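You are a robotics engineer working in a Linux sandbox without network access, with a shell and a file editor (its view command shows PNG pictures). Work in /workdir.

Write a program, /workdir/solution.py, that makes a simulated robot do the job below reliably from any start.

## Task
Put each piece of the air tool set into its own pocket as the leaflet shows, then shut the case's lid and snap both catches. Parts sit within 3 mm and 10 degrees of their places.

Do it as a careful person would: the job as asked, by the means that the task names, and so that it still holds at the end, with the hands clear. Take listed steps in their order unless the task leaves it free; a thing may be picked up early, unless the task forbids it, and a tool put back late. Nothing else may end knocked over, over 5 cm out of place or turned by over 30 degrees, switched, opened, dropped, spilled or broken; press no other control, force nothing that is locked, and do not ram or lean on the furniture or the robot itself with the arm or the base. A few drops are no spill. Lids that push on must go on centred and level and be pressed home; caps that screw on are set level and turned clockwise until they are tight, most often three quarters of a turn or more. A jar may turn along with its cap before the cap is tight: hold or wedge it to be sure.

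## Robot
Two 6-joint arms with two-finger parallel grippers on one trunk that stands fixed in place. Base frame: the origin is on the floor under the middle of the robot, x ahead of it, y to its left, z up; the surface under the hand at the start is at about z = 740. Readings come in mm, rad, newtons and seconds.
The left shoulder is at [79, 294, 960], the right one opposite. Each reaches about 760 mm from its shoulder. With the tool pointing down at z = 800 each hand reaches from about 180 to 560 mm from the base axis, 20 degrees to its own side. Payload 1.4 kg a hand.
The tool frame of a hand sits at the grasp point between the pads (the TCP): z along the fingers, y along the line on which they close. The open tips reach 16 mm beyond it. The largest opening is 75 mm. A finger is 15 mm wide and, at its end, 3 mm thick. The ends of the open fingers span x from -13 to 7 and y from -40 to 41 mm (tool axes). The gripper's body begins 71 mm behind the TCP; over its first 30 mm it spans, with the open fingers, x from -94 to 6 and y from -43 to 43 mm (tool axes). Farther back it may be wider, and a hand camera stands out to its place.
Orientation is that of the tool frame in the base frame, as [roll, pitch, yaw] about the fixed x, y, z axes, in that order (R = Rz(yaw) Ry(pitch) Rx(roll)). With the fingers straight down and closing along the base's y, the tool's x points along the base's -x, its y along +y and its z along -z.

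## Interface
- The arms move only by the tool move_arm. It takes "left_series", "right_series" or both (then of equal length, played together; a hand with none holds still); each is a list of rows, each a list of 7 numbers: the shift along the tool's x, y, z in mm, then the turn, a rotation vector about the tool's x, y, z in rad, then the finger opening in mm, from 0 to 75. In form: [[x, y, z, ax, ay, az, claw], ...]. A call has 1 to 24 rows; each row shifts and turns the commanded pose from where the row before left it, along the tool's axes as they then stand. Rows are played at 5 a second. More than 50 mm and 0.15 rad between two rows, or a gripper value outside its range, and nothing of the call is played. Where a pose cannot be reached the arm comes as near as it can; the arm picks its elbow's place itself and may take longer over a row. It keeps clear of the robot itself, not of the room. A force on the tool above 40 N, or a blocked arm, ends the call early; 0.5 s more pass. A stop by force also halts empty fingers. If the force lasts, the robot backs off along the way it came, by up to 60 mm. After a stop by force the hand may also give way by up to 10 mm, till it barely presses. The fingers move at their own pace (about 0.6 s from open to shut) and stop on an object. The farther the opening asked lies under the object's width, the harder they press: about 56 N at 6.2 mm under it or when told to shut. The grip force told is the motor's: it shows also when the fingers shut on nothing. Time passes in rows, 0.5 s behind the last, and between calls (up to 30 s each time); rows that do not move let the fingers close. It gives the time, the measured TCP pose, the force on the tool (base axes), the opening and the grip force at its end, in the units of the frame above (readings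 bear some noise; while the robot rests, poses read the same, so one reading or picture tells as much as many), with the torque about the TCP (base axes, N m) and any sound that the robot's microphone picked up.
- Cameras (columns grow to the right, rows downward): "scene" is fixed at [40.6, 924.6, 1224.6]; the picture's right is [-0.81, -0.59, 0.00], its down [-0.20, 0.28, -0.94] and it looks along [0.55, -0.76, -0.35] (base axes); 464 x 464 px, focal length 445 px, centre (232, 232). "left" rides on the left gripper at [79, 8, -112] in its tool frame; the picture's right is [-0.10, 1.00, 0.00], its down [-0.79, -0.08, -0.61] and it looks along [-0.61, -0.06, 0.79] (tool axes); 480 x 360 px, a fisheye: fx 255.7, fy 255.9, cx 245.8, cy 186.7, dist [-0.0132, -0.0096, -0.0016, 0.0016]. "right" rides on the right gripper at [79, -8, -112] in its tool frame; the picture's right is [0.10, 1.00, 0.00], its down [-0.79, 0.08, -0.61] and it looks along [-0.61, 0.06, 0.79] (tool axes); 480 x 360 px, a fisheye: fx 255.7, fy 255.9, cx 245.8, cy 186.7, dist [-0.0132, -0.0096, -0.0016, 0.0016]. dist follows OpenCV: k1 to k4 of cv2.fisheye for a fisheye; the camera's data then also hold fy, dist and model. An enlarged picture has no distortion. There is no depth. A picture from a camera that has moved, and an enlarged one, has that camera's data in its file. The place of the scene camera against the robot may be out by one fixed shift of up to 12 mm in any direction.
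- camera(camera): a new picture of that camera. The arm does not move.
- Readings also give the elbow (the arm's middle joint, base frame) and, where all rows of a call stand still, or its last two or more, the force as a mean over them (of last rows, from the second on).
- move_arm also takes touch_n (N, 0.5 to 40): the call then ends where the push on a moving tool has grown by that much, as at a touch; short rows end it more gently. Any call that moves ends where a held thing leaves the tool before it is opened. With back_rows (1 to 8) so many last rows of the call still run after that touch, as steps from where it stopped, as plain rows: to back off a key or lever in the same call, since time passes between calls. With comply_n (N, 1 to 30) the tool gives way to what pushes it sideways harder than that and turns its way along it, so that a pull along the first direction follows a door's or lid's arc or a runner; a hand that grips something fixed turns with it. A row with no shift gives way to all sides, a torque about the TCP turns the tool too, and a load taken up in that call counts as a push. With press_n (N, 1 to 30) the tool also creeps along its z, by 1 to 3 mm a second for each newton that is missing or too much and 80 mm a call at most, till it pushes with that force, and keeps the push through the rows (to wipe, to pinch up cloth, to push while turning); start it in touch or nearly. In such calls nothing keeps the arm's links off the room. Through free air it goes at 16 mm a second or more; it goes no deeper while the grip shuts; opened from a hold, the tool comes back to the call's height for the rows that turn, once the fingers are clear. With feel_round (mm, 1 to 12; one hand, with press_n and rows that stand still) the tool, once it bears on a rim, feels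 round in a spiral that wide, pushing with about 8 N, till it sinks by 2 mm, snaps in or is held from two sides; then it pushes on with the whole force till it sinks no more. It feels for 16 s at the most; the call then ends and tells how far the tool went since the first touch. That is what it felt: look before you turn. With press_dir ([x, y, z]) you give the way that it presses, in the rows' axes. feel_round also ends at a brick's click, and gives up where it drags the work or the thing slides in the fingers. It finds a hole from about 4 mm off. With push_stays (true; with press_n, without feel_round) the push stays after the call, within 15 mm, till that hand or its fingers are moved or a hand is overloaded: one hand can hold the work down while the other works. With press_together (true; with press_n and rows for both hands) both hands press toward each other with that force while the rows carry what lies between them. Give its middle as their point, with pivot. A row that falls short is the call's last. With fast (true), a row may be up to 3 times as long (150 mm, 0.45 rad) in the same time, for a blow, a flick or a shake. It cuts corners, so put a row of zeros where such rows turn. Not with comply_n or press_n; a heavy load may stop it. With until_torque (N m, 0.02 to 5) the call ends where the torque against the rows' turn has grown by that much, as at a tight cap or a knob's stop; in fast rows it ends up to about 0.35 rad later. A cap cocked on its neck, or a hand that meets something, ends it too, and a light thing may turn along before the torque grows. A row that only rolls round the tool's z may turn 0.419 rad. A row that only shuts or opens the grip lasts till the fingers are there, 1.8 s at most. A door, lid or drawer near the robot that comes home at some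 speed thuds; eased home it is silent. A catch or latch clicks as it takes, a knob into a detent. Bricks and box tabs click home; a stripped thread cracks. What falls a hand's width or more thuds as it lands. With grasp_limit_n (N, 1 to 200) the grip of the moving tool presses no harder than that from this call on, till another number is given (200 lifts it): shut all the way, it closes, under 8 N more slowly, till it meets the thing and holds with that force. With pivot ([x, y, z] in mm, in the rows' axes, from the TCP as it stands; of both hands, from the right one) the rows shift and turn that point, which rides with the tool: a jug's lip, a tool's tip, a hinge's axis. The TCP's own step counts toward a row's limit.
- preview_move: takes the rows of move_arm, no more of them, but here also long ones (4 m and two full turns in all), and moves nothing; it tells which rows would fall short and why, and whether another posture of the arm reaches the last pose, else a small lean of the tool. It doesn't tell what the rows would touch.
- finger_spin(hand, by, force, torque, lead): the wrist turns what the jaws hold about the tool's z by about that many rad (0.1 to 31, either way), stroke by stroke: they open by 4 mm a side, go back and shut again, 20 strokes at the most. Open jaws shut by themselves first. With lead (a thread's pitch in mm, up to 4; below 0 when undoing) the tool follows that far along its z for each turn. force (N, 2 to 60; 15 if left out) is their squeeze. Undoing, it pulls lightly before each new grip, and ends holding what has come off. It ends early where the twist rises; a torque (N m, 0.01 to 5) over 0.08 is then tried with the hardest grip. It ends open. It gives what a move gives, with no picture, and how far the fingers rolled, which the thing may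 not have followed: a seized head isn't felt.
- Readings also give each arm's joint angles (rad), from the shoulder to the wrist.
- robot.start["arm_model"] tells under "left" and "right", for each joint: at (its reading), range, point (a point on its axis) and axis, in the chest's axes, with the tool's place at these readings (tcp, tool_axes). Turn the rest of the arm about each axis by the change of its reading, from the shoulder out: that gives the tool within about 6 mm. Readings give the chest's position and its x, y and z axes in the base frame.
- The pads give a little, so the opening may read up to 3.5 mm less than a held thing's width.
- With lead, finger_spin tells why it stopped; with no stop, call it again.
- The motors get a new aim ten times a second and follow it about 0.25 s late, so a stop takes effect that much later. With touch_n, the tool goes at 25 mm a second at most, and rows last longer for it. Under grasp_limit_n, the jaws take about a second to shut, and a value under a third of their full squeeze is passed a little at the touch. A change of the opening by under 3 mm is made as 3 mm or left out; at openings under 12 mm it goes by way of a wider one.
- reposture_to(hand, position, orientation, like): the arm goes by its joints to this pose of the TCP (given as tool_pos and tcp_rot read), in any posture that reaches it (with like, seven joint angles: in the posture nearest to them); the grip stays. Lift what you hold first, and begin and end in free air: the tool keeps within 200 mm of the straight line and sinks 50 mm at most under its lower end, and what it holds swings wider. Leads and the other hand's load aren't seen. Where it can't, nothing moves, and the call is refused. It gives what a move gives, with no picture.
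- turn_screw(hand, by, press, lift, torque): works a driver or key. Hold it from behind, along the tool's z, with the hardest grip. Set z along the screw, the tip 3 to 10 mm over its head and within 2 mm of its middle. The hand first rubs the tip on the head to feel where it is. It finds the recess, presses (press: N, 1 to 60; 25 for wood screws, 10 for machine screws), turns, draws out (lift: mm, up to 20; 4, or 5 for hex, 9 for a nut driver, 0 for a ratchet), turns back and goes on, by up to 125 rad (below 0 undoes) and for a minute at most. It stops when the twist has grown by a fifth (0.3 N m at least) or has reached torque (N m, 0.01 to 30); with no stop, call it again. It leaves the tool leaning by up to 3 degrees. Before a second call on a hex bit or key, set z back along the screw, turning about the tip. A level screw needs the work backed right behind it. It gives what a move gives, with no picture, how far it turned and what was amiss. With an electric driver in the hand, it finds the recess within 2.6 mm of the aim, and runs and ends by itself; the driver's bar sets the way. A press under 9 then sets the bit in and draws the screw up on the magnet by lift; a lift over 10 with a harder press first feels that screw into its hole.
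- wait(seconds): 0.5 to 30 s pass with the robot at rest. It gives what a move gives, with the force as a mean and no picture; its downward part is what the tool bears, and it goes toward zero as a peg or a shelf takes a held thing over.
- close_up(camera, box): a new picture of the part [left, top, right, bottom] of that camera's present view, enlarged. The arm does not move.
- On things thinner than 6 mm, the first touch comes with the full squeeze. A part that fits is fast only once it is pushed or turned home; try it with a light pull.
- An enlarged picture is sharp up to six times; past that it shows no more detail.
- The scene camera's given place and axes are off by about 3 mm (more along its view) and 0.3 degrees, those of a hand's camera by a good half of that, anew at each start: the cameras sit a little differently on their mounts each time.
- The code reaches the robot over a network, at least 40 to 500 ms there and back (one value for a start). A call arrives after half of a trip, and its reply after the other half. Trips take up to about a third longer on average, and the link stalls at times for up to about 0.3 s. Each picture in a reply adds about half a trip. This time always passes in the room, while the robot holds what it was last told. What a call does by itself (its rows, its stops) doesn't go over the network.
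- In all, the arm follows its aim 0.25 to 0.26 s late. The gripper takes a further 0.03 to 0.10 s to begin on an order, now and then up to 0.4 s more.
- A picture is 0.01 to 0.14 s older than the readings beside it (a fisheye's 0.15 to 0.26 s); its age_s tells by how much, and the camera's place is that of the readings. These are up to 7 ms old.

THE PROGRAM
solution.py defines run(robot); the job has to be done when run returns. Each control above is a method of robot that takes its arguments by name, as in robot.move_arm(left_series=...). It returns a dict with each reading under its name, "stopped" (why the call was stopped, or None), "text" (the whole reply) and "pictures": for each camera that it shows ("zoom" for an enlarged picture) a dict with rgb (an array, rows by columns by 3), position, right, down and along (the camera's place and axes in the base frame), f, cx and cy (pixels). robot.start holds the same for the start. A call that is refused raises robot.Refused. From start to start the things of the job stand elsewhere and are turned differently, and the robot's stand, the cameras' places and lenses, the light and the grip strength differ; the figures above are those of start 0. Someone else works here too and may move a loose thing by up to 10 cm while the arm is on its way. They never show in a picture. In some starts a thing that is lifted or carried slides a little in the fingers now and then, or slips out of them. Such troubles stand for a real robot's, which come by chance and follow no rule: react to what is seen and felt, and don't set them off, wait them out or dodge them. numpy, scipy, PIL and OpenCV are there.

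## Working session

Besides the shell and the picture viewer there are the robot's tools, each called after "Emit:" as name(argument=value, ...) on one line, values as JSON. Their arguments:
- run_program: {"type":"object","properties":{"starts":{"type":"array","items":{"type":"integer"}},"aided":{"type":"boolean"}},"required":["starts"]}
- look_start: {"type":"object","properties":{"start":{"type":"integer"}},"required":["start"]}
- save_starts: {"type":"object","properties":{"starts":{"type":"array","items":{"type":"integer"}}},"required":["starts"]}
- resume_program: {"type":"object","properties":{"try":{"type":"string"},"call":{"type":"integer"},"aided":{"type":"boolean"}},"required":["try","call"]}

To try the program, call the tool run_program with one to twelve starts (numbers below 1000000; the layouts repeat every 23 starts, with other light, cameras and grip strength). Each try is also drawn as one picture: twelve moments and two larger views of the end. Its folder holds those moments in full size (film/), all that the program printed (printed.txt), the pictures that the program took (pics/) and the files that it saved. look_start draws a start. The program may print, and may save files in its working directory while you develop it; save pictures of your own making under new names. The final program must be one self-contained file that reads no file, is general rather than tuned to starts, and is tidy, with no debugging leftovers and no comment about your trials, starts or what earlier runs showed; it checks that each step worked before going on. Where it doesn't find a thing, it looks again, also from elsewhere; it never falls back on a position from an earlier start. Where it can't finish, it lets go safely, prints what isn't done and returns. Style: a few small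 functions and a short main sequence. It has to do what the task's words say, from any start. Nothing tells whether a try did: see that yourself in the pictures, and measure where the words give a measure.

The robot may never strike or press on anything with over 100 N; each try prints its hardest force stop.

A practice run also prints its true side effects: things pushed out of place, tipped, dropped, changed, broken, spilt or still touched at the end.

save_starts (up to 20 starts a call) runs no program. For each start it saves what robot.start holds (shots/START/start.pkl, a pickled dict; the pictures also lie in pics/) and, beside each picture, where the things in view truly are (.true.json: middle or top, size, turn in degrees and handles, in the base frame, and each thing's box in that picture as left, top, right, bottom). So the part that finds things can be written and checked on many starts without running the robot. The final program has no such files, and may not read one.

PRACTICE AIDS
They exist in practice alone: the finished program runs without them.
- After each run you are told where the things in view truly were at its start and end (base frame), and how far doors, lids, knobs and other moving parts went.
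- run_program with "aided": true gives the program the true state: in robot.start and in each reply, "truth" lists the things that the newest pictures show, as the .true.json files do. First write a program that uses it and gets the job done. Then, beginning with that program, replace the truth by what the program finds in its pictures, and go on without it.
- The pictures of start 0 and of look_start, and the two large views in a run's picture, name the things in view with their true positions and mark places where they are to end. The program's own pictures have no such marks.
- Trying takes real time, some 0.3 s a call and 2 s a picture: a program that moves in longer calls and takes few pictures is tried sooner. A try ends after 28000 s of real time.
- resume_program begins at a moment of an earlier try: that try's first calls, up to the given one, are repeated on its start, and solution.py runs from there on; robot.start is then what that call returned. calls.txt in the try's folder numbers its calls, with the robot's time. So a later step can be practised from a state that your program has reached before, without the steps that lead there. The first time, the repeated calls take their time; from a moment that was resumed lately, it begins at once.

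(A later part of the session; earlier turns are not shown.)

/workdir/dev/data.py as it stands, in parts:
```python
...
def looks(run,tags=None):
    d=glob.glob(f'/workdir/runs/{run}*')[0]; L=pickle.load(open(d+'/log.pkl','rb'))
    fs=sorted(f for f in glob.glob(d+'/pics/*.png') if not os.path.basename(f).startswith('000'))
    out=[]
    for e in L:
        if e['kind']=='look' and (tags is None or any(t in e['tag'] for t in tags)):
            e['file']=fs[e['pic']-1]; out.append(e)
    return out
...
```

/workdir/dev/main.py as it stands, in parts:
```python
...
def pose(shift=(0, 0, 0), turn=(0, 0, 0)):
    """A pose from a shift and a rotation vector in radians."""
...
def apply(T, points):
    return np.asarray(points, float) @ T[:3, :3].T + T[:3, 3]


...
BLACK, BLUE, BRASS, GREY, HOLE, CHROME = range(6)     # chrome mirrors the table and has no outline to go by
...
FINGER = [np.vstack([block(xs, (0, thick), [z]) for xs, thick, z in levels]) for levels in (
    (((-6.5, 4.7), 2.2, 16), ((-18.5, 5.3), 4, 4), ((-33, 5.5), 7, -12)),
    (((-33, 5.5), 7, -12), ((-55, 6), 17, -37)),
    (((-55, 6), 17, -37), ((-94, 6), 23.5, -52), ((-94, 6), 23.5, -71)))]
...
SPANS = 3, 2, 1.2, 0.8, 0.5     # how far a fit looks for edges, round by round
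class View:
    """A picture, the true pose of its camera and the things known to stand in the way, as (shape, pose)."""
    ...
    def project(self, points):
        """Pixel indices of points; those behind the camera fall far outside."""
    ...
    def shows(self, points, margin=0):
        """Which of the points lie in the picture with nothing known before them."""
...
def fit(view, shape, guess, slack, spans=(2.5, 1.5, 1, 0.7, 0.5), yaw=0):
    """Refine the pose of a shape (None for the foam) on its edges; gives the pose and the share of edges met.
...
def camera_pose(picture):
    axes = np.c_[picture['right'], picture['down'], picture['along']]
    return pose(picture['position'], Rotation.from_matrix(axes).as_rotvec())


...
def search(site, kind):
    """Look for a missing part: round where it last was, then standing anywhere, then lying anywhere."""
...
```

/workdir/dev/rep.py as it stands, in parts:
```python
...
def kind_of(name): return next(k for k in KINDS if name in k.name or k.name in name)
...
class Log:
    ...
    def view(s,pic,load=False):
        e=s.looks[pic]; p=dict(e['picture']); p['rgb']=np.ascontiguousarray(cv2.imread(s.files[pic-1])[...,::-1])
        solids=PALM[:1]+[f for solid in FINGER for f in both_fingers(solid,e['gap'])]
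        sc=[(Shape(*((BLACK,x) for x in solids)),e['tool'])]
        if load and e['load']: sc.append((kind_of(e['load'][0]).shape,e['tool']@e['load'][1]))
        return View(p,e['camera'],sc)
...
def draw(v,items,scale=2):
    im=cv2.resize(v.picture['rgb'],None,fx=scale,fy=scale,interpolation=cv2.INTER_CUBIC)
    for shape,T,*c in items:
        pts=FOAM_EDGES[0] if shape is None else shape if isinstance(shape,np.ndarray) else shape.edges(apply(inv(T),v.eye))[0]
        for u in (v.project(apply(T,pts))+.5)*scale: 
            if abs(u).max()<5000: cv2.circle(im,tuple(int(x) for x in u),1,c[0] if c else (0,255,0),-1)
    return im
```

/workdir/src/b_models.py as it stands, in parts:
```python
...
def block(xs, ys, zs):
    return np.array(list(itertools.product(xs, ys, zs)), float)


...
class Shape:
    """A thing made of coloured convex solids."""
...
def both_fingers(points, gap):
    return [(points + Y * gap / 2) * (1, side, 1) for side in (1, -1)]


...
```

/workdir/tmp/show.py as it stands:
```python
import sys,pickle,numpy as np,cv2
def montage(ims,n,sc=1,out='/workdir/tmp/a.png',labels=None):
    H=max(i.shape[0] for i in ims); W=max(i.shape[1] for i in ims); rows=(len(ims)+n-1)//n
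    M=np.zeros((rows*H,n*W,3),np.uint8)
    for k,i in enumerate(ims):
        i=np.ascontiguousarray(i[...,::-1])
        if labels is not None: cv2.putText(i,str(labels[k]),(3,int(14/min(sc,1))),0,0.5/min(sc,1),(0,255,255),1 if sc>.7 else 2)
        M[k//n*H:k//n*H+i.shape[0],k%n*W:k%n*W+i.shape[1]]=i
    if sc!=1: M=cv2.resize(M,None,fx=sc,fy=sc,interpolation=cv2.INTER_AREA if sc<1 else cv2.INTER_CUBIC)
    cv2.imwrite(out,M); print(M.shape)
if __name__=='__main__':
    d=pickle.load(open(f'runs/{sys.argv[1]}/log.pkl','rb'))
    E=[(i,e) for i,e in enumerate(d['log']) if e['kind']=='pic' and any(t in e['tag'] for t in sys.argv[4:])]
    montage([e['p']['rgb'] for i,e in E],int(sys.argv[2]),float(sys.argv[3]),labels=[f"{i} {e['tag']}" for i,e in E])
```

```bash
cd /workdir; export OMP_NUM_THREADS=1 OPENBLAS_NUM_THREADS=1; cat > tmp/q8.py <<'E'
from rep import *
np.set_printoptions(precision=2,suppress=True,linewidth=200)
allr=[]
for d in sorted(glob.glob('runs/051_*')+glob.glob('runs/036_*')):
    L=Log(os.path.basename(d)); last=None; out={'left':[],'right':[]}
    for e in L.log:
        if e['kind']=='look':
            m=np.degrees(e['motors']); c=np.degrees(e['command'])
            if e['tag']=='press_in' and last and last['tag']=='see_load':
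                dm=m-np.degrees(last['motors']); dc=c-np.degrees(last['command'])
                if abs(dc[0])>.45: out[e['side']].append((dc[0]-dm[0])*np.sign(dc[0])); allr.append((abs(dc[0]),(dc[0]-dm[0])*np.sign(dc[0]),m[1],e['play'][0]*last['play'][0]))
            last=e
    print(d[5:],*(f'{s} n={len(v)} med {np.median(v):.2f} sd {np.std(v):.2f}' for s,v in out.items() if v))
A=np.array(allr)
for lo,hi in((0,35),(35,45),(45,55),(55,90)):
  for rev in (1,0):
    s=(A[:,2]>lo)&(A[:,2]<hi)&((A[:,3]<0)==rev); print(lo,'reversal' if rev else 'same',s.sum(),np.percentile(A[s,1],[10,50,90]))
E
./py tmp/q8.py
```

```text
036_start24 left n=12 med 0.28 sd 0.08 right n=2 med 0.22 sd 0.08
036_start25 left n=16 med 0.31 sd 0.08 right n=2 med 0.33 sd 0.08
036_start26 right n=5 med 0.35 sd 0.12
036_start28 left n=3 med 0.30 sd 0.12 right n=11 med 0.24 sd 0.09
036_start32 left n=11 med 0.24 sd 0.07 right n=14 med 0.24 sd 0.10
036_start33 left n=3 med 0.03 sd 0.15 right n=5 med 0.19 sd 0.06
036_start34 left n=1 med 0.32 sd 0.00 right n=2 med 0.15 sd 0.13
036_start35 left n=1 med 0.30 sd 0.00 right n=5 med 0.09 sd 0.18
036_start37 left n=5 med 0.26 sd 0.08 right n=7 med 0.27 sd 0.03
036_start39 left n=8 med 0.22 sd 0.11 right n=10 med 0.35 sd 0.09
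036_start40 left n=13 med 0.23 sd 0.13 right n=3 med 0.28 sd 0.03
036_start45 left n=8 med 0.18 sd 0.11 right n=5 med 0.27 sd 0.09
051_start46 left n=4 med 0.24 sd 0.13 right n=4 med 0.26 sd 0.03
051_start47 left n=4 med 0.11 sd 0.01 right n=13 med 0.19 sd 0.08
051_start50 left n=3 med 0.24 sd 0.03 right n=4 med 0.35 sd 0.07
051_start52 left n=20 med 0.12 sd 0.08 right n=1 med 0.27 sd 0.00
051_start53 left n=1 med 0.16 sd 0.00 right n=4 med 0.21 sd 0.06
051_start54 left n=2 med 0.32 sd 0.16 right n=8 med 0.22 sd 0.19
051_start59 left n=2 med 0.29 sd 0.00 right n=11 med 0.12 sd 0.11
051_start61 left n=4 med 0.17 sd 0.06 right n=6 med 0.30 sd 0.01
051_start64 left n=5 med 0.18 sd 0.03 right n=13 med 0.22 sd 0.12
051_start65 left n=3 med 0.13 sd 0.08 right n=2 med 0.30 sd 0.06
051_start66 left n=3 med 0.29 sd 0.11
051_start67 left n=2 med 0.33 sd 0.04 right n=8 med 0.28 sd 0.17
0 reversal 39 [0.01 0.19 0.31]
0 same 4 [0.02 0.13 0.28]
35 reversal 58 [0.11 0.27 0.35]
35 same 11 [-0.02  0.05  0.34]
45 reversal 61 [0.09 0.23 0.35]
45 same 17 [0.01 0.24 0.31]
55 reversal 74 [0.14 0.27 0.38]
55 same 15 [0.01 0.18 0.32]
```

```bash
cd /workdir; export OMP_NUM_THREADS=1 OPENBLAS_NUM_THREADS=1; cat > tmp/q9.py <<'E'
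import glob,re,sys,numpy as np
np.set_printoptions(precision=2,suppress=True,linewidth=200)
R=[]
for d in sorted(sum((glob.glob(f'runs/{p}_*') for p in sys.argv[1:]),[])):
    cur=None
    for l in open(d+'/notes.txt'):
        m=re.search(r'\] PICK (.*?) (left|right)',l)
        if m: name,side=m.groups()
        m=re.search(r'\[(\d+)\]\s+INSERT yaw (\S+) pitch (\S+) q (\[.*\])',l)
        if m: cur=dict(name=name,side=side,yaw=int(m[2]),pitch=int(m[3]),q=eval(m[4]),s=[]); R.append(cur); continue
        m=re.search(r'case met \S+ miss \[(.*?)\] z (\S+) znom (\S+) mid \[(.*?)\]',l)
        if m and cur: cur['s'].append((np.array(m[1].split(),float),float(m[2]),np.array(m[4].split(),float)))
        if 'SEATED' in l or '>>' in l: cur=None
# parts whose frame is the case's, or any: use mid relative to final mid
rows=[]
for r in R:
    if len(r['s'])<2 or r['name'] not in('blow gun','tire chuck','dial gauge','tee connector','elbow connector','straight connector'): continue
    az=r['q'][0]*(-1 if r['side']=='left' else 1); rad=np.array([np.cos(az),np.sin(az)]); tan=np.array([-rad[1],rad[0]])
    h,f=r['s'][0][0],r['s'][1][0]
    if r['name']=='straight connector':
        continue
    rows.append((h[:2]@tan,f[:2]@tan,h[:2]@rad,f[:2]@rad,r['q'][2],r['pitch'],r['s'][1][1]))
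A=np.array(rows); print(len(A))
for lo,hi in((-9,-2),(-2,-1),(-1,-.3),(-.3,.3),(.3,1),(1,2),(2,9)):
    s=(A[:,0]>lo)&(A[:,0]<=hi); print('hover tan',lo,hi,s.sum(),'final %.2f sd %.2f'%(A[s,1].mean(),A[s,1].std()))
for lo,hi in((0,1.05),(1.05,1.3),(1.3,1.6),(1.6,3)):
    s=(A[:,4]>lo)&(A[:,4]<=hi); print('q2',lo,hi,s.sum(),'hover rad %.2f sd %.2f final rad %.2f sd %.2f'%(A[s,2].mean(),A[s,2].std(),A[s,3].mean(),A[s,3].std()))
E
./py tmp/q9.py 036 051
```

```text
123
hover tan -9 -2 8 final 0.42 sd 1.39
hover tan -2 -1 10 final -0.45 sd 0.68
hover tan -1 -0.3 24 final -0.11 sd 1.09
hover tan -0.3 0.3 25 final 0.20 sd 1.02
hover tan 0.3 1 22 final -0.00 sd 1.01
hover tan 1 2 23 final 0.21 sd 1.28
hover tan 2 9 11 final 0.38 sd 0.99
q2 0 1.05 25 hover rad -0.57 sd 2.29 final rad -0.54 sd 1.43
q2 1.05 1.3 45 hover rad -0.91 sd 2.33 final rad -0.29 sd 1.50
q2 1.3 1.6 26 hover rad -0.89 sd 2.93 final rad 0.61 sd 1.73
q2 1.6 3 27 hover rad -1.43 sd 1.85 final rad -0.40 sd 1.79
```

```bash
cd /workdir; export OMP_NUM_THREADS=1 OPENBLAS_NUM_THREADS=1; cat > tmp/q10.py <<'E'
import glob,re,sys,numpy as np
R=[]
for d in sorted(sum((glob.glob(f'runs/{p}_*') for p in sys.argv[2:]),[])):
    cur=None; hov=False
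    for l in open(d+'/notes.txt'):
        m=re.search(r'\] PICK (.*?) (left|right)',l)
        if m: name,side=m.groups()
        m=re.search(r'\[(\d+)\]\s+INSERT yaw (\S+) pitch (\S+) q (\[.*\]) z (\S+)',l)
        if m: cur=dict(run=d[5:],n=m[1],name=name,side=side,yaw=int(m[2]),pitch=int(m[3]),q=eval(m[4]),z=m[5],s=[]); R.append(cur); continue
        if 'load pic' in l: hov=True; continue
        m=re.search(r'case met \S+ miss \[(.*?)\] z (\S+) znom (\S+) mid \[(.*?)\](?: TRUE \[(.*?)\])?',l)
        if m and cur:
            if hov: hov=False; cur['s'].append(None)
            else:
                mid=np.array(m[4].split(),float); tr=np.array((m[5] or '0 0 0').split(),float)
                cur['s'][-1]=(np.array(m[1].split(),float),float(m[2]),float(m[2])+tr[2]-mid[2])
        if 'SEATED' in l or '>>' in l: cur=None
for r in R:
    if len(r['s'])>int(sys.argv[1]): print(r['run'],r['n'],r['name'],r['side'],r['yaw'],r['pitch'],r['z'],'\n   ',' '.join('(%.1f %.1f|%.1f t%.0f)'%(*s[0][:2],s[1],s[2]) for s in r['s'] if s))
E
./py tmp/q10.py 5 036 051
```

```text
036_start24 122 tee connector left 3 -15 -3.93 
    (-0.4 0.0|-3.2 t-3) (0.1 -0.9|-3.2 t-3) (1.3 1.7|0.5 t-0) (-0.3 1.7|0.2 t-0) (-2.9 -0.9|0.2 t1) (2.0 1.3|-0.1 t-0) (-2.3 0.6|0.2 t1) (1.1 -2.2|-0.1 t-0) (1.9 4.1|-0.1 t-0) (-2.0 -2.1|0.2 t1) (3.2 0.1|-0.2 t-0) (-3.8 1.1|0.1 t-0) (1.5 -2.3|-0.1 t-0) (0.6 3.3|-0.1 t-0)
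036_start24 247 blow gun left -12 -17 -7.44 
    (4.1 -1.3|2.3 t-1) (1.9 -0.0|1.4 t-2) (-1.1 1.1|0.5 t-2) (1.7 0.8|0.5 t-2) (-3.7 -1.2|3.4 t1) (-0.8 0.5|-6.3 t-8)
036_start25 266 steel nipple left -119 -15 -10.00 
    (-0.3 -0.0|-2.1 t0) (0.1 -0.2|-1.3 t0) (-0.1 -2.8|-0.8 t-0) (1.7 2.1|-0.4 t-0) (-1.1 0.1|-0.2 t0) (2.4 0.8|-0.2 t-1) (-1.9 1.5|0.0 t1) (1.0 -4.0|-0.1 t-0) (1.3 4.6|0.1 t-1) (-1.5 -1.4|-0.0 t0) (2.3 1.0|-0.1 t-1) (-2.1 3.4|0.0 t0) (2.2 -3.0|0.0 t-0) (0.7 3.5|0.0 t-1)
036_start28 253 steel nipple right 59 -15 -10.00 
    (-1.9 -1.3|-0.4 t-1) (1.5 2.4|-0.1 t-1) (-0.6 -1.8|-0.2 t-0) (0.7 2.5|0.1 t-1) (-0.5 -1.2|-0.1 t-0) (0.5 1.2|-9.9 t-10)
036_start32 186 blow gun left -16 -15 -8.92 
    (-0.5 -0.8|0.3 t-0) (-0.4 0.1|0.2 t-0) (-0.4 0.3|-0.1 t0) (-1.8 2.4|-0.1 t-0) (-3.0 -2.0|0.2 t-0) (8.6 -3.5|3.1 t-1) (4.8 -0.7|2.4 t-1) (1.2 1.1|3.8 t-0) (-2.5 2.5|1.8 t-1) (-3.8 -3.4|1.6 t-0) (1.9 1.2|1.1 t-0) (-1.6 3.4|0.4 t-1) (-1.4 -5.9|0.9 t0) (-0.5 4.3|-0.2 t-0)
036_start32 419 hex reducer right 0 -29 -3.80 
    (0.4 -0.1|-2.4 t-2) (1.0 -0.2|-2.3 t-2) (0.9 -0.2|-2.3 t-2) (0.6 -0.0|-2.4 t-2) (0.1 0.0|-2.3 t-2) (0.4 -0.7|-1.8 t-2) (-0.8 1.2|-1.4 t-2) (4.0 -5.0|1.1 t-0) (2.3 3.4|0.9 t-0) (-2.1 -2.3|0.6 t-0) (4.9 0.4|0.3 t0) (-2.2 1.6|0.3 t-0) (-0.3 -1.9|-0.8 t-1) (1.5 2.5|0.5 t-0)
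036_start39 206 blow gun left -16 -16 -6.52 
    (0.8 -2.2|1.4 t0) (-3.5 1.5|0.8 t-0) (-1.4 3.0|0.2 t-0) (-0.9 2.6|-0.0 t-1) (-2.2 -2.4|0.5 t-0) (1.7 1.1|0.1 t-0) (-3.5 0.5|0.1 t-0) (3.5 -2.9|-0.3 t0) (-1.6 2.6|-0.3 t-0) (-3.0 -2.0|0.2 t-0) (3.8 0.5|0.1 t-0) (-1.7 0.4|-8.4 t-9)
036_start40 79 straight connector left -87 -15 -4.38 
    (0.2 -0.8|-3.0 t-3) (0.8 0.2|-3.0 t-3) (0.8 -0.1|-3.0 t-3) (0.6 0.5|-3.0 t-3) (-2.2 -0.7|0.0 t-0) (2.2 0.1|0.0 t-0) (-2.4 0.6|-0.0 t-0) (-0.5 -1.1|-0.0 t-0) (1.3 3.0|-0.2 t-0) (-3.1 -2.4|0.2 t-0) (3.5 0.1|0.1 t-0) (-2.9 0.6|0.0 t-0) (1.1 -2.0|-0.1 t-0) (0.9 3.4|-0.0 t-0)
036_start45 76 straight connector left 0 -33 -5.20 
    (-0.9 -1.2|0.0 t-0) (-2.1 3.3|-0.0 t-0) (-1.5 -1.2|0.1 t-0) (0.6 5.5|-0.1 t-0) (-0.6 -1.3|0.1 t-0) (1.6 0.8|-0.5 t-0) (0.6 -0.6|-4.1 t-4)
036_start45 196 blow gun left -14 -17 -5.58 
    (3.0 0.9|0.9 t-1) (3.1 -1.3|0.7 t-1) (-3.2 -0.2|1.6 t-0) (0.2 4.4|0.8 t-1) (1.4 -1.5|0.9 t0) (-0.9 0.3|-8.4 t-9)
051_start47 396 hex reducer right 64 -29 -4.66 
    (0.3 0.2|-2.0 t-2) (0.9 -0.1|-1.5 t-2) (0.2 -0.1|-1.1 t-2) (-0.7 0.3|-0.8 t-2) (-0.3 -0.3|-0.1 t-1) (3.7 -1.1|1.1 t-0) (-1.5 -1.0|-0.9 t-2) (2.9 -0.0|1.0 t-0) (2.7 0.6|0.7 t0) (-1.3 -1.3|-0.6 t-1) (-0.6 0.6|-0.8 t-2) (1.1 1.3|0.9 t0) (-1.4 -1.0|-0.9 t-2) (2.3 2.5|1.1 t-0)
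051_start52 169 blow gun left -13 -16 -9.00 
    (1.2 -2.2|0.6 t0) (-2.1 2.3|0.1 t-0) (1.8 -1.9|0.2 t0) (-3.5 1.9|-0.2 t-0) (-1.6 2.4|-0.2 t-0) (3.1 -3.1|0.2 t0) (-1.2 2.7|-0.1 t-0) (-2.1 -3.1|0.2 t-0) (0.0 1.8|-0.1 t-0) (2.0 -3.5|0.4 t0) (0.4 1.1|-0.4 t-0) (-1.3 1.4|-0.1 t-0) (3.9 -5.5|0.3 t0) (1.3 2.1|0.1 t-0)
051_start52 242 blow gun left -12 -15 -9.00 
    (5.7 -1.9|3.3 t-1) (4.8 0.9|4.6 t-1) (-2.9 2.5|4.4 t-1) (-1.8 0.8|1.5 t-1) (3.9 -2.7|1.0 t-2) (-1.7 2.3|1.4 t-1) (-2.6 0.9|0.2 t-2) (-0.8 0.2|-8.2 t-9)
051_start59 166 tire chuck right 89 -28 -6.00 
    (0.2 -3.4|-3.4 t-2) (-1.8 -1.9|-3.4 t-3) (-0.1 1.1|-3.5 t-3) (0.2 0.8|-3.3 t-3) (-0.5 1.0|-3.3 t-3) (0.9 0.4|-3.1 t-3) (0.8 1.1|-3.1 t-3) (0.1 -0.3|-2.9 t-2) (2.3 3.2|-5.5 t-5)
051_start64 185 blow gun left -16 -16 -7.66 
    (-2.1 3.0|0.7 t-1) (2.0 -2.5|0.8 t-1) (2.5 -2.2|0.5 t-1) (-1.7 2.0|0.2 t-1) (-1.1 2.0|0.2 t-1) (-0.1 0.1|0.3 t0) (-1.8 0.9|-6.8 t-7)
051_start64 400 hex reducer right 0 -15 -3.99 
    (1.4 -2.7|-0.4 t0) (-0.6 3.0|-0.2 t-0) (0.4 -0.2|-1.5 t-1) (0.2 -0.7|-0.7 t-1) (-0.6 1.2|-0.4 t-1) (0.3 0.0|-0.2 t-1) (0.1 0.3|-0.1 t-1) (0.2 0.0|-0.1 t-1) (0.1 0.2|-0.1 t-1) (-0.4 -0.4|0.0 t-1) (0.4 0.1|0.2 t-1) (-1.2 1.0|-0.1 t-1) (1.0 -2.2|1.1 t-0) (0.1 1.1|-0.7 t-1)
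051_start67 162 tire chuck right 89 -45 -6.00 
    (1.6 -1.3|-2.8 t-2) (-0.1 -0.7|-3.4 t-3) (0.3 0.2|-3.0 t-3) (-0.2 0.1|-2.8 t-3) (0.8 -0.7|-2.6 t-2)
```

```bash
cd /workdir; export OMP_NUM_THREADS=1 OPENBLAS_NUM_THREADS=1; cat > tmp/q11.py <<'E'
from rep import *
ims=[]
for run,pics in (('051_start64',(154,160)),('051_start47',(140,142))):
    L=Log(run)
    for pic in pics:
        v=L.view(pic); e=L.looks[pic]; k=kind_of(e['load'][0])
        fing=Shape(*((BLACK,f) for f in both_fingers(FINGER[0],e['gap'])))
        im=draw(v,[(fing,e['tool'],(255,0,0)),(k.shape,e['tool']@e['load'][1])],2 if e['tag']=='press_in' else 1)
        c=(v.project(apply(e['tool'],(0,0,5)))*(2 if e['tag']=='press_in' else 1)).astype(int); h=240
        im=cv2.copyMakeBorder(im,h,h,h,h,0)[c[1]:c[1]+2*h,c[0]:c[0]+2*h]
        ims.append(im); print(run,pic,e['tag'],e['errors'][6:9])
montage(ims,2)
E
./py tmp/q11.py
```

```text
051_start64 154 see_load [ 1.  -3.8  3.3]
051_start64 160 press_in [ 1.  -3.8  3.3]
051_start47 140 see_load [ 0.4 -2.3  0.5]
051_start47 142 press_in [ 0.4 -2.3  0.5]
(960, 960, 3)
```

View /workdir/tmp/a.png

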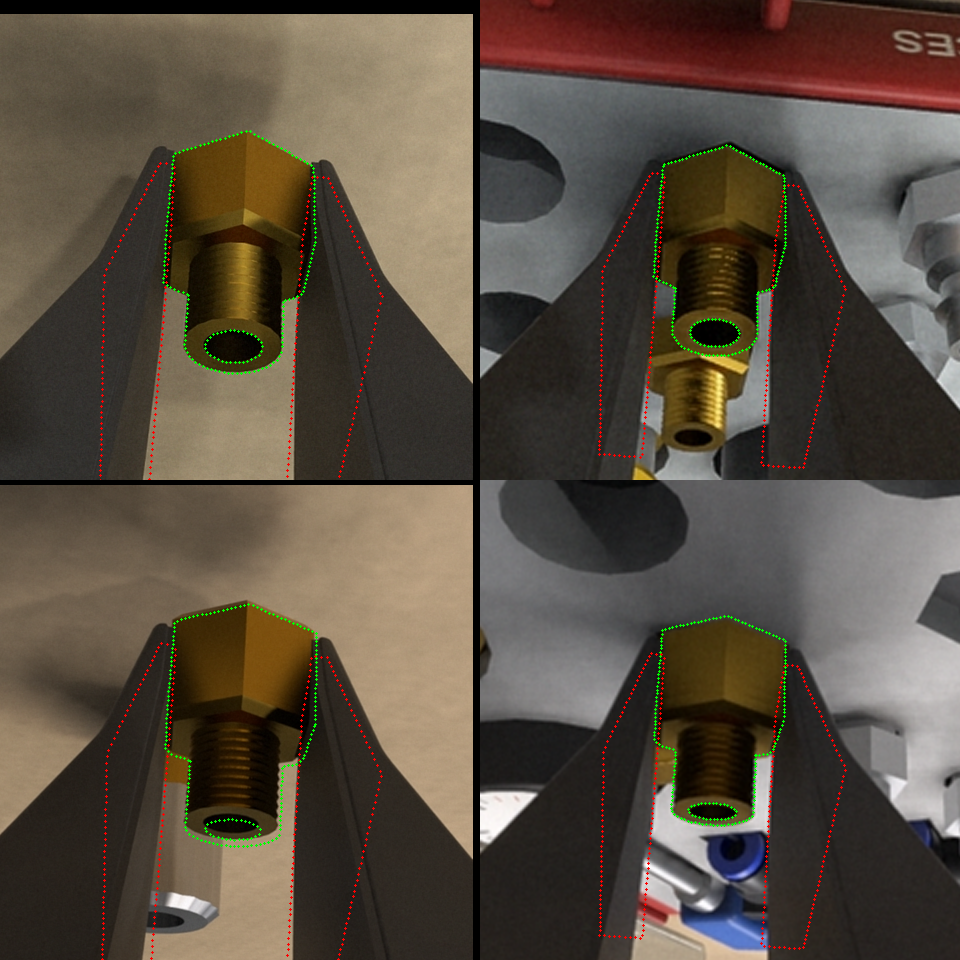

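```bash
cd /workdir; export OMP_NUM_THREADS=1 OPENBLAS_NUM_THREADS=1; cat > tmp/q12.py <<'E'
from rep import *
np.set_printoptions(precision=1,suppress=True,linewidth=200)
ims=[]
for d in sorted(glob.glob('runs/051_*')):
    L=Log(os.path.basename(d)); out=[]
    for side in('left','right'):
        e=[e for e in L.looks.values() if e['side']==side][-1]
        out+=[side[0],np.degrees(e['errors'][:6]),e['errors'][6:9],np.degrees(e['errors'][9:])]
        # a see_load picture with a narrow part
        es=[e for e in L.looks.values() if e['side']==side and e['tag']=='see_load' and e['load'][0] in('hex reducer','steel nipple','straight connector','tire chuck')]
        if not es or len(ims)>=12: continue
        e=es[0]; v=L.view(e['pic']); fing=Shape(*((BLACK,f) for f in both_fingers(FINGER[0],e['gap'])))
        st=L.log[0]['start']; given=inv(pose(st[side+'_tool_pos'],Rotation.from_euler('xyz',st[side+'_tcp_rot']).as_rotvec()))@camera_pose(st['pictures'][side])
        im=draw(v,[(fing,e['tool'],(255,0,0)),(fing,e['camera']@inv(given),(0,255,255))],1)
        c=(v.project(apply(e['tool'],(0,0,12)))).astype(int); h=120
        ims.append(cv2.copyMakeBorder(im,h,h,h,h,0)[c[1]:c[1]+2*h,c[0]:c[0]+2*h])
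    print(d[-2:],*out)
montage(ims,4)
E
./py tmp/q12.py
```

```text
46 l [-2.1 -0.5  0.6  2.8 -1.7  2.7] [ 0.5 -3.1  0.6] [ 0.1  0.1 -0. ] r [ 0.8 -0.2 -0.3  0.1 -0.2 -0. ] [ 0.3 -0.4  0.2] [-0.1 -0.  -0.1]
47 l [-3.5 -0.9  0.3  1.4  0.3 -2.4] [ 0.5 -1.4 -0.5] [-0.2 -0.1 -0.1] r [ 2.4  0.5 -2.8 -2.8 -0.9  2.4] [ 0.4 -2.3  0.5] [-0.1 -0.1 -0. ]
50 l [ 0.6 -0.9  0.2 -2.2  1.4  1.1] [-1.4 -0.1  4.1] [0.1 0.2 0.3] r [ 0.3 -0.4 -0.5 -1.4  1.1 -0.4] [ 2.  -1.3  0.3] [-0.  -0.1 -0.3]
52 l [-2.8 -0.9  1.   2.6 -1.2  1.7] [-1.7 -3.1  1.5] [-0.3 -0.1  0. ] r [ 1.2 -0.  -0.5 -1.1 -1.6 -1.1] [ 1.  -0.3  0. ] [-0.1  0.2  0. ]
53 l [-0.  -0.8  0.3  0.   1.2  0.4] [ 0.6 -1.5 -4.2] [-0.2  0.1 -0. ] r [ 0.8 -0.6 -0.1 -0.6  1.2  2.3] [ 0.1 -0.2  3.4] [ 0.  -0.1 -0.1]
54 l [-3.5 -0.8  0.7  0.6 -1.5 -2.5] [-0.7 -1.   3.6] [-0.  -0.1  0.1] r [ 1.5 -0.3 -1.1 -3.9 -1.8  3.7] [-2.2 -0.2 -2.6] [ 0.1 -0.2  0.1]
59 l [ 1.5 -0.4 -0.6 -2.1 -0.4 -1.4] [ 0.7 -1.2  3.8] [0.1 0.3 0.1] r [-1.2 -0.4 -0.3  0.9  0.7 -3.3] [ 2.1 -0.   0.7] [ 0.   0.  -0.2]
61 l [-1.  -0.6 -0.3 -1.3  0.7 -0.2] [-1.2  1.5 -0.5] [0.1 0.1 0.3] r [ 1.  -0.4 -0.5 -4.  -0.7 -3.1] [ 0.7  1.7 -0.5] [-0.1 -0.2 -0.3]
64 l [ 1.2 -0.7  0.   2.5 -0.4 -1.1] [-0.9  0.6  2.8] [-0.1  0.2  0.3] r [-0.8 -0.2 -0.1  5.9  1.6 -0.9] [ 1.  -3.8  3.3] [-0.1  0.1 -0.1]
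65 l [-0.  -0.8 -0.1 -1.2  0.3  1.1] [-0.  -0.1  1.1] [-0.1  0.3  0.2] r [ 0.  -0.6 -0.  -1.6 -0.2 -1.4] [ 0.7  0.7 -1.5] [-0.3 -0.1 -0.2]
66 l [ 0.3 -0.7 -0.3  0.2  2.2 -0.5] [-1.1 -1.9 -1.7] [-0.1  0.1  0.2] r [ 0.6 -0.2 -0.5 -1.1 -0.4 -3.4] [-0.7 -0.1  0.6] [-0.  -0.2 -0.1]
67 l [ 2.1 -0.9 -0.4 -2.9  2.9 -1. ] [-0.3 -0.1  0.1] [-0.   0.3  0.3] r [-0.5 -0.3 -0.3 -0.1  0.8 -3.6] [ 0.6 -0.4 -0.7] [-0.1 -0.1 -0.2]
(720, 960, 3)
```

View /workdir/tmp/a.png

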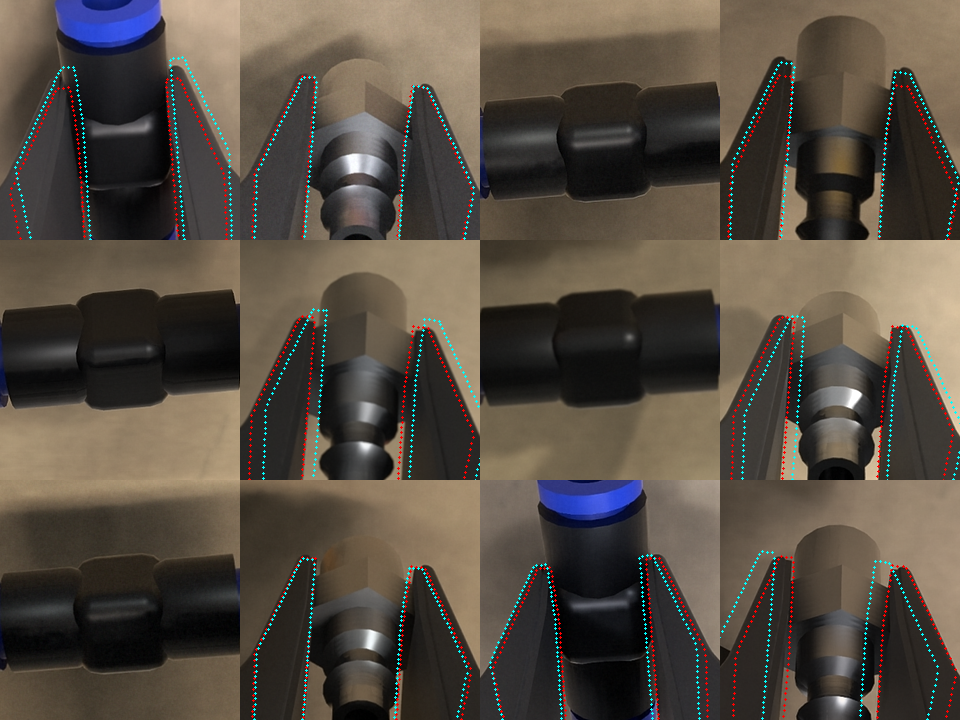

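```bash
cd /workdir; export OMP_NUM_THREADS=1 OPENBLAS_NUM_THREADS=1; cat > tmp/q13.py <<'E'
from rep import *
np.set_printoptions(precision=1,suppress=True,linewidth=200)
def jaws(gap,n=2): return Shape(*((BLACK,f) for s in FINGER[:n] for f in both_fingers(s,gap)))
ims=[]
for d in sorted(glob.glob('runs/051_*'))[:int(sys.argv[1])]:
    L=Log(os.path.basename(d)); st=L.log[0]['start']
    for side in('left','right'):
        given=inv(pose(st[side+'_tool_pos'],Rotation.from_euler('xyz',st[side+'_tcp_rot']).as_rotvec()))@camera_pose(st['pictures'][side])
        def est(picture,gap):
            v=View(picture,given); sh=jaws(gap)
            v.screens=[(Shape((BLACK,block((-99,30),(-70,70),(-80,-14)))),pose())]*0
            T,m=max((fit(v,sh,pose(s),(3,3,3,.05,.05,.05),SPANS) for s in (0*X,)),key=lambda e:e[1]); return v,sh,T,m
        v,sh,T,m=est(st['pictures'][side],st[side+'_finger_gap'])
        e=[e for e in L.looks.values() if e['side']==side][-1]; cal=inv(e['tool'])@e['camera']
        tip=np.array([0,0,12.]); calshift=apply(given@inv(cal),tip)-tip
        res=[]
        for e in L.looks.values():
            if e['side']==side and e['tag']=='look_at_table' and e['gap']>55 and not e['load']:
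                w=L.view(e['pic']); w2=View(w.picture,given)
                if w2.shows(np.array([(0,s*e['gap']/2,12) for s in(1,-1)]),25).all():
                    r=est(w.picture,e['gap']); res.append(np.r_[r[2][:3,3],r[3]*10,e['gap']])
                    if len(res)==1 and len(ims)<4: ims+=[draw(r[0],[(r[1],r[2])],1)]
        print(d[-2:],side[0],'calib',calshift,'start',T[:3,3],round(m,2),'zoom',*res[:3])
ims=[cv2.resize(i,(480,480)) for i in ims[:3]]+[draw(v,[(sh,T)],2)[240:720,240:720]]
montage(ims,2)
E
./py tmp/q13.py 12
```

```text
46 l calib [-2.3 -0.9 -2.6] start [-0.1 -0.9 -3.8] 0.5 zoom [-0.4 -0.9 -2.6 10.  75. ] [-0.5 -0.9 -2.4 10.  75. ] [-0.4 -1.  -2.3 10.  75. ]
46 r calib [ 0.1 -0.3 -0.2] start [ 1.9 -0.5 -3.9] 0.54 zoom [ 1.7 -0.3 -2.8  9.7 75. ] [ 1.8 -0.2 -2.8 10.  75. ] [ 1.7 -0.2 -2.4  9.8 75. ]
47 l calib [-0.9 -0.4 -0.1] start [ 2.1 -0.4 -4.1] 0.52 zoom [ 1.2 -0.3 -1.   9.9 74.9] [ 1.2 -0.3 -0.8 10.  74.9] [ 1.2 -0.3 -0.3  9.6 74.9]
47 r calib [-1.4 -0.1 -1.7] start [ 2.2 -0.8 -4.8] 0.51 zoom [ 1.2 -0.4 -1.3 10.  74.9] [ 1.2 -0.4 -1.2 10.  74.9] [ 1.2 -0.4 -0.7  9.8 74.9]
50 l calib [ 2.2  1.2 -3.4] start [ 3.2  1.4 -4.6] 0.49 zoom [ 3.4  1.5 -4.7  9.9 75. ] [ 3.4  1.4 -4.7 10.  75. ] [ 3.3  1.4 -4.4  9.4 75. ]
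50 r calib [-0.9 -1.7 -1. ] start [-0.3 -1.8 -2.9] 0.46 zoom [ 0.2 -1.6 -4.   9.7 75. ] [ 0.3 -1.5 -4.  10.  75. ] [ 0.2 -1.5 -3.6  9.5 75. ]
52 l calib [-1.1  1.9 -2.7] start [-0.4  0.8 -1.3] 0.43 zoom [ 0.6  1.8 -4.6  9.8 74.9] [ 0.5  1.8 -4.1  9.8 74.9] [ 0.5  1.8 -4.  10.  74.9]
52 r calib [-0.2 -1.6 -0.1] start [ 0.9 -1.8 -2. ] 0.47 zoom [ 1.5 -1.8 -3.2 10.  74.9] [ 1.5 -1.8 -3.2 10.  74.9] [ 1.4 -1.8 -2.7  9.2 74.9]
53 l calib [-3.2 -1.1  2.7] start [-0.4 -1.2 -3.6] 0.52 zoom [-1.8 -1.3  0.9 10.  74.9] [-1.8 -1.3  1.  10.  74.9] [-1.8 -1.3  1.2  9.6 74.9]
53 r calib [ 1.9  0.  -2.8] start [ 3.4  0.1 -6.2] 0.48 zoom [ 3.2  0.3 -5.2 10.  74.9] [ 3.2  0.3 -5.1 10.  74.9] [ 3.2  0.3 -4.7 10.  74.9]
54 l calib [ 1.3  1.  -3.5] start [ 2.9  1.  -6.2] 0.5 zoom [ 2.8  1.1 -5.5  9.9 74.9] [ 2.8  1.1 -5.3 10.  74.9] [ 2.7  1.1 -5.2  9.9 74.9]
54 r calib [-1.6  3.   1.8] start [-1.1  2.2 -0.2] 0.51 zoom [-0.8  2.5 -0.4 10.  74.9] [-0.8  2.6 -0.2 10.  74.9] [-0.8  2.6  0.1 10.  74.9]
59 l calib [ 1.4 -1.4 -3.8] start [ 0.6 -1.6 -0.6] 0.32 zoom [ 2.7 -1.5 -5.9 10.  75.1] [ 2.7 -1.5 -5.8 10.  75.1] [ 2.6 -1.6 -5.3 10.  75.1]
59 r calib [ 0.1 -2.2 -0.6] start [ 1.  -2.4 -2.2] 0.44 zoom [ 1.6 -2.1 -3.3 10.  75.1] [ 1.6 -2.2 -3.1 10.  75.1] [ 1.5 -2.1 -2.8  9.2 75.1]
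61 l calib [0.6 0.9 1.2] start [ 3.3  0.6 -4.6] 0.49 zoom [ 2.2  0.7 -0.7 10.  75. ] [ 2.1  0.7 -0.5 10.  75. ] [ 2.2  0.6 -0.5  9.8 75. ]
61 r calib [ 1.2 -0.3  1.6] start [ 1.8 -0.5 -2. ] 0.53 zoom [ 1.8 -0.2 -1.2 10.  75. ] [ 1.8 -0.2 -1.  10.  75. ] [ 1.8 -0.2 -0.7  9.9 75. ]
64 l calib [ 2.3  0.6 -1.7] start [ 5.7  0.5 -5.6] 0.53 zoom [ 4.4  0.3 -1.  10.  75.1] [ 4.3  0.3 -0.6 10.  75.1] [ 4.4  0.3 -0.6 10.  75.1]
64 r calib [-0.8 -1.1 -4.8] start [ 0.9 -1.4 -3.6] 0.54 zoom [ 1.2 -1.2 -4.4  9.4 75.1] [ 1.1 -1.2 -4.  10.  75.1] [ 1.1 -1.3 -3.5  9.4 75.1]
65 l calib [ 0.9 -0.7 -0.7] start [ 2.5 -0.8 -3.7] 0.5 zoom [ 2.3 -0.6 -2.6  9.9 75. ] [ 2.4 -0.7 -2.6 10.  75. ] [ 2.4 -0.7 -2.2 10.  75. ]
65 r calib [ 0.3 -0.4  2. ] start [ 1.1 -0.9 -2.8] 0.47 zoom [ 0.9 -0.6 -1.6 10.  75. ] [ 1.  -0.7 -1.6 10.  75. ] [ 0.9 -0.6 -1.1 10.  75. ]
66 l calib [-2.4  0.6  0.3] start [ 0.5  0.  -3.5] 0.55 zoom [-0.7  0.   0.6  9.9 75. ] [-0.8  0.   0.8 10.  75. ] [-0.8  0.   1.2 10.  75. ]
66 r calib [ 0.5  1.2 -0.4] start [ 1.5  1.3 -3.4] 0.55 zoom [ 1.7  1.5 -3.6 10.  75. ] [ 1.7  1.5 -3.6 10.  75. ] [ 1.6  1.5 -3.1  9.8 75. ]
67 l calib [ 0.  -0.4 -0.1] start [ 2.3 -0.9 -5.5] 0.56 zoom [ 0.9 -0.9 -1.2 10.  75. ] [ 0.9 -1.  -1.  10.  75. ] [ 0.9 -1.  -0.3  9.2 75. ]
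67 r calib [-0.5 -0.3  0.4] start [ 0.8 -0.2 -3.3] 0.53 zoom [ 0.6 -0.1 -2.5  9.6 75. ] [ 0.6 -0.1 -2.3 10.  75. ] [ 0.6 -0.1 -1.9  9.7 75. ]
(960, 960, 3)
```

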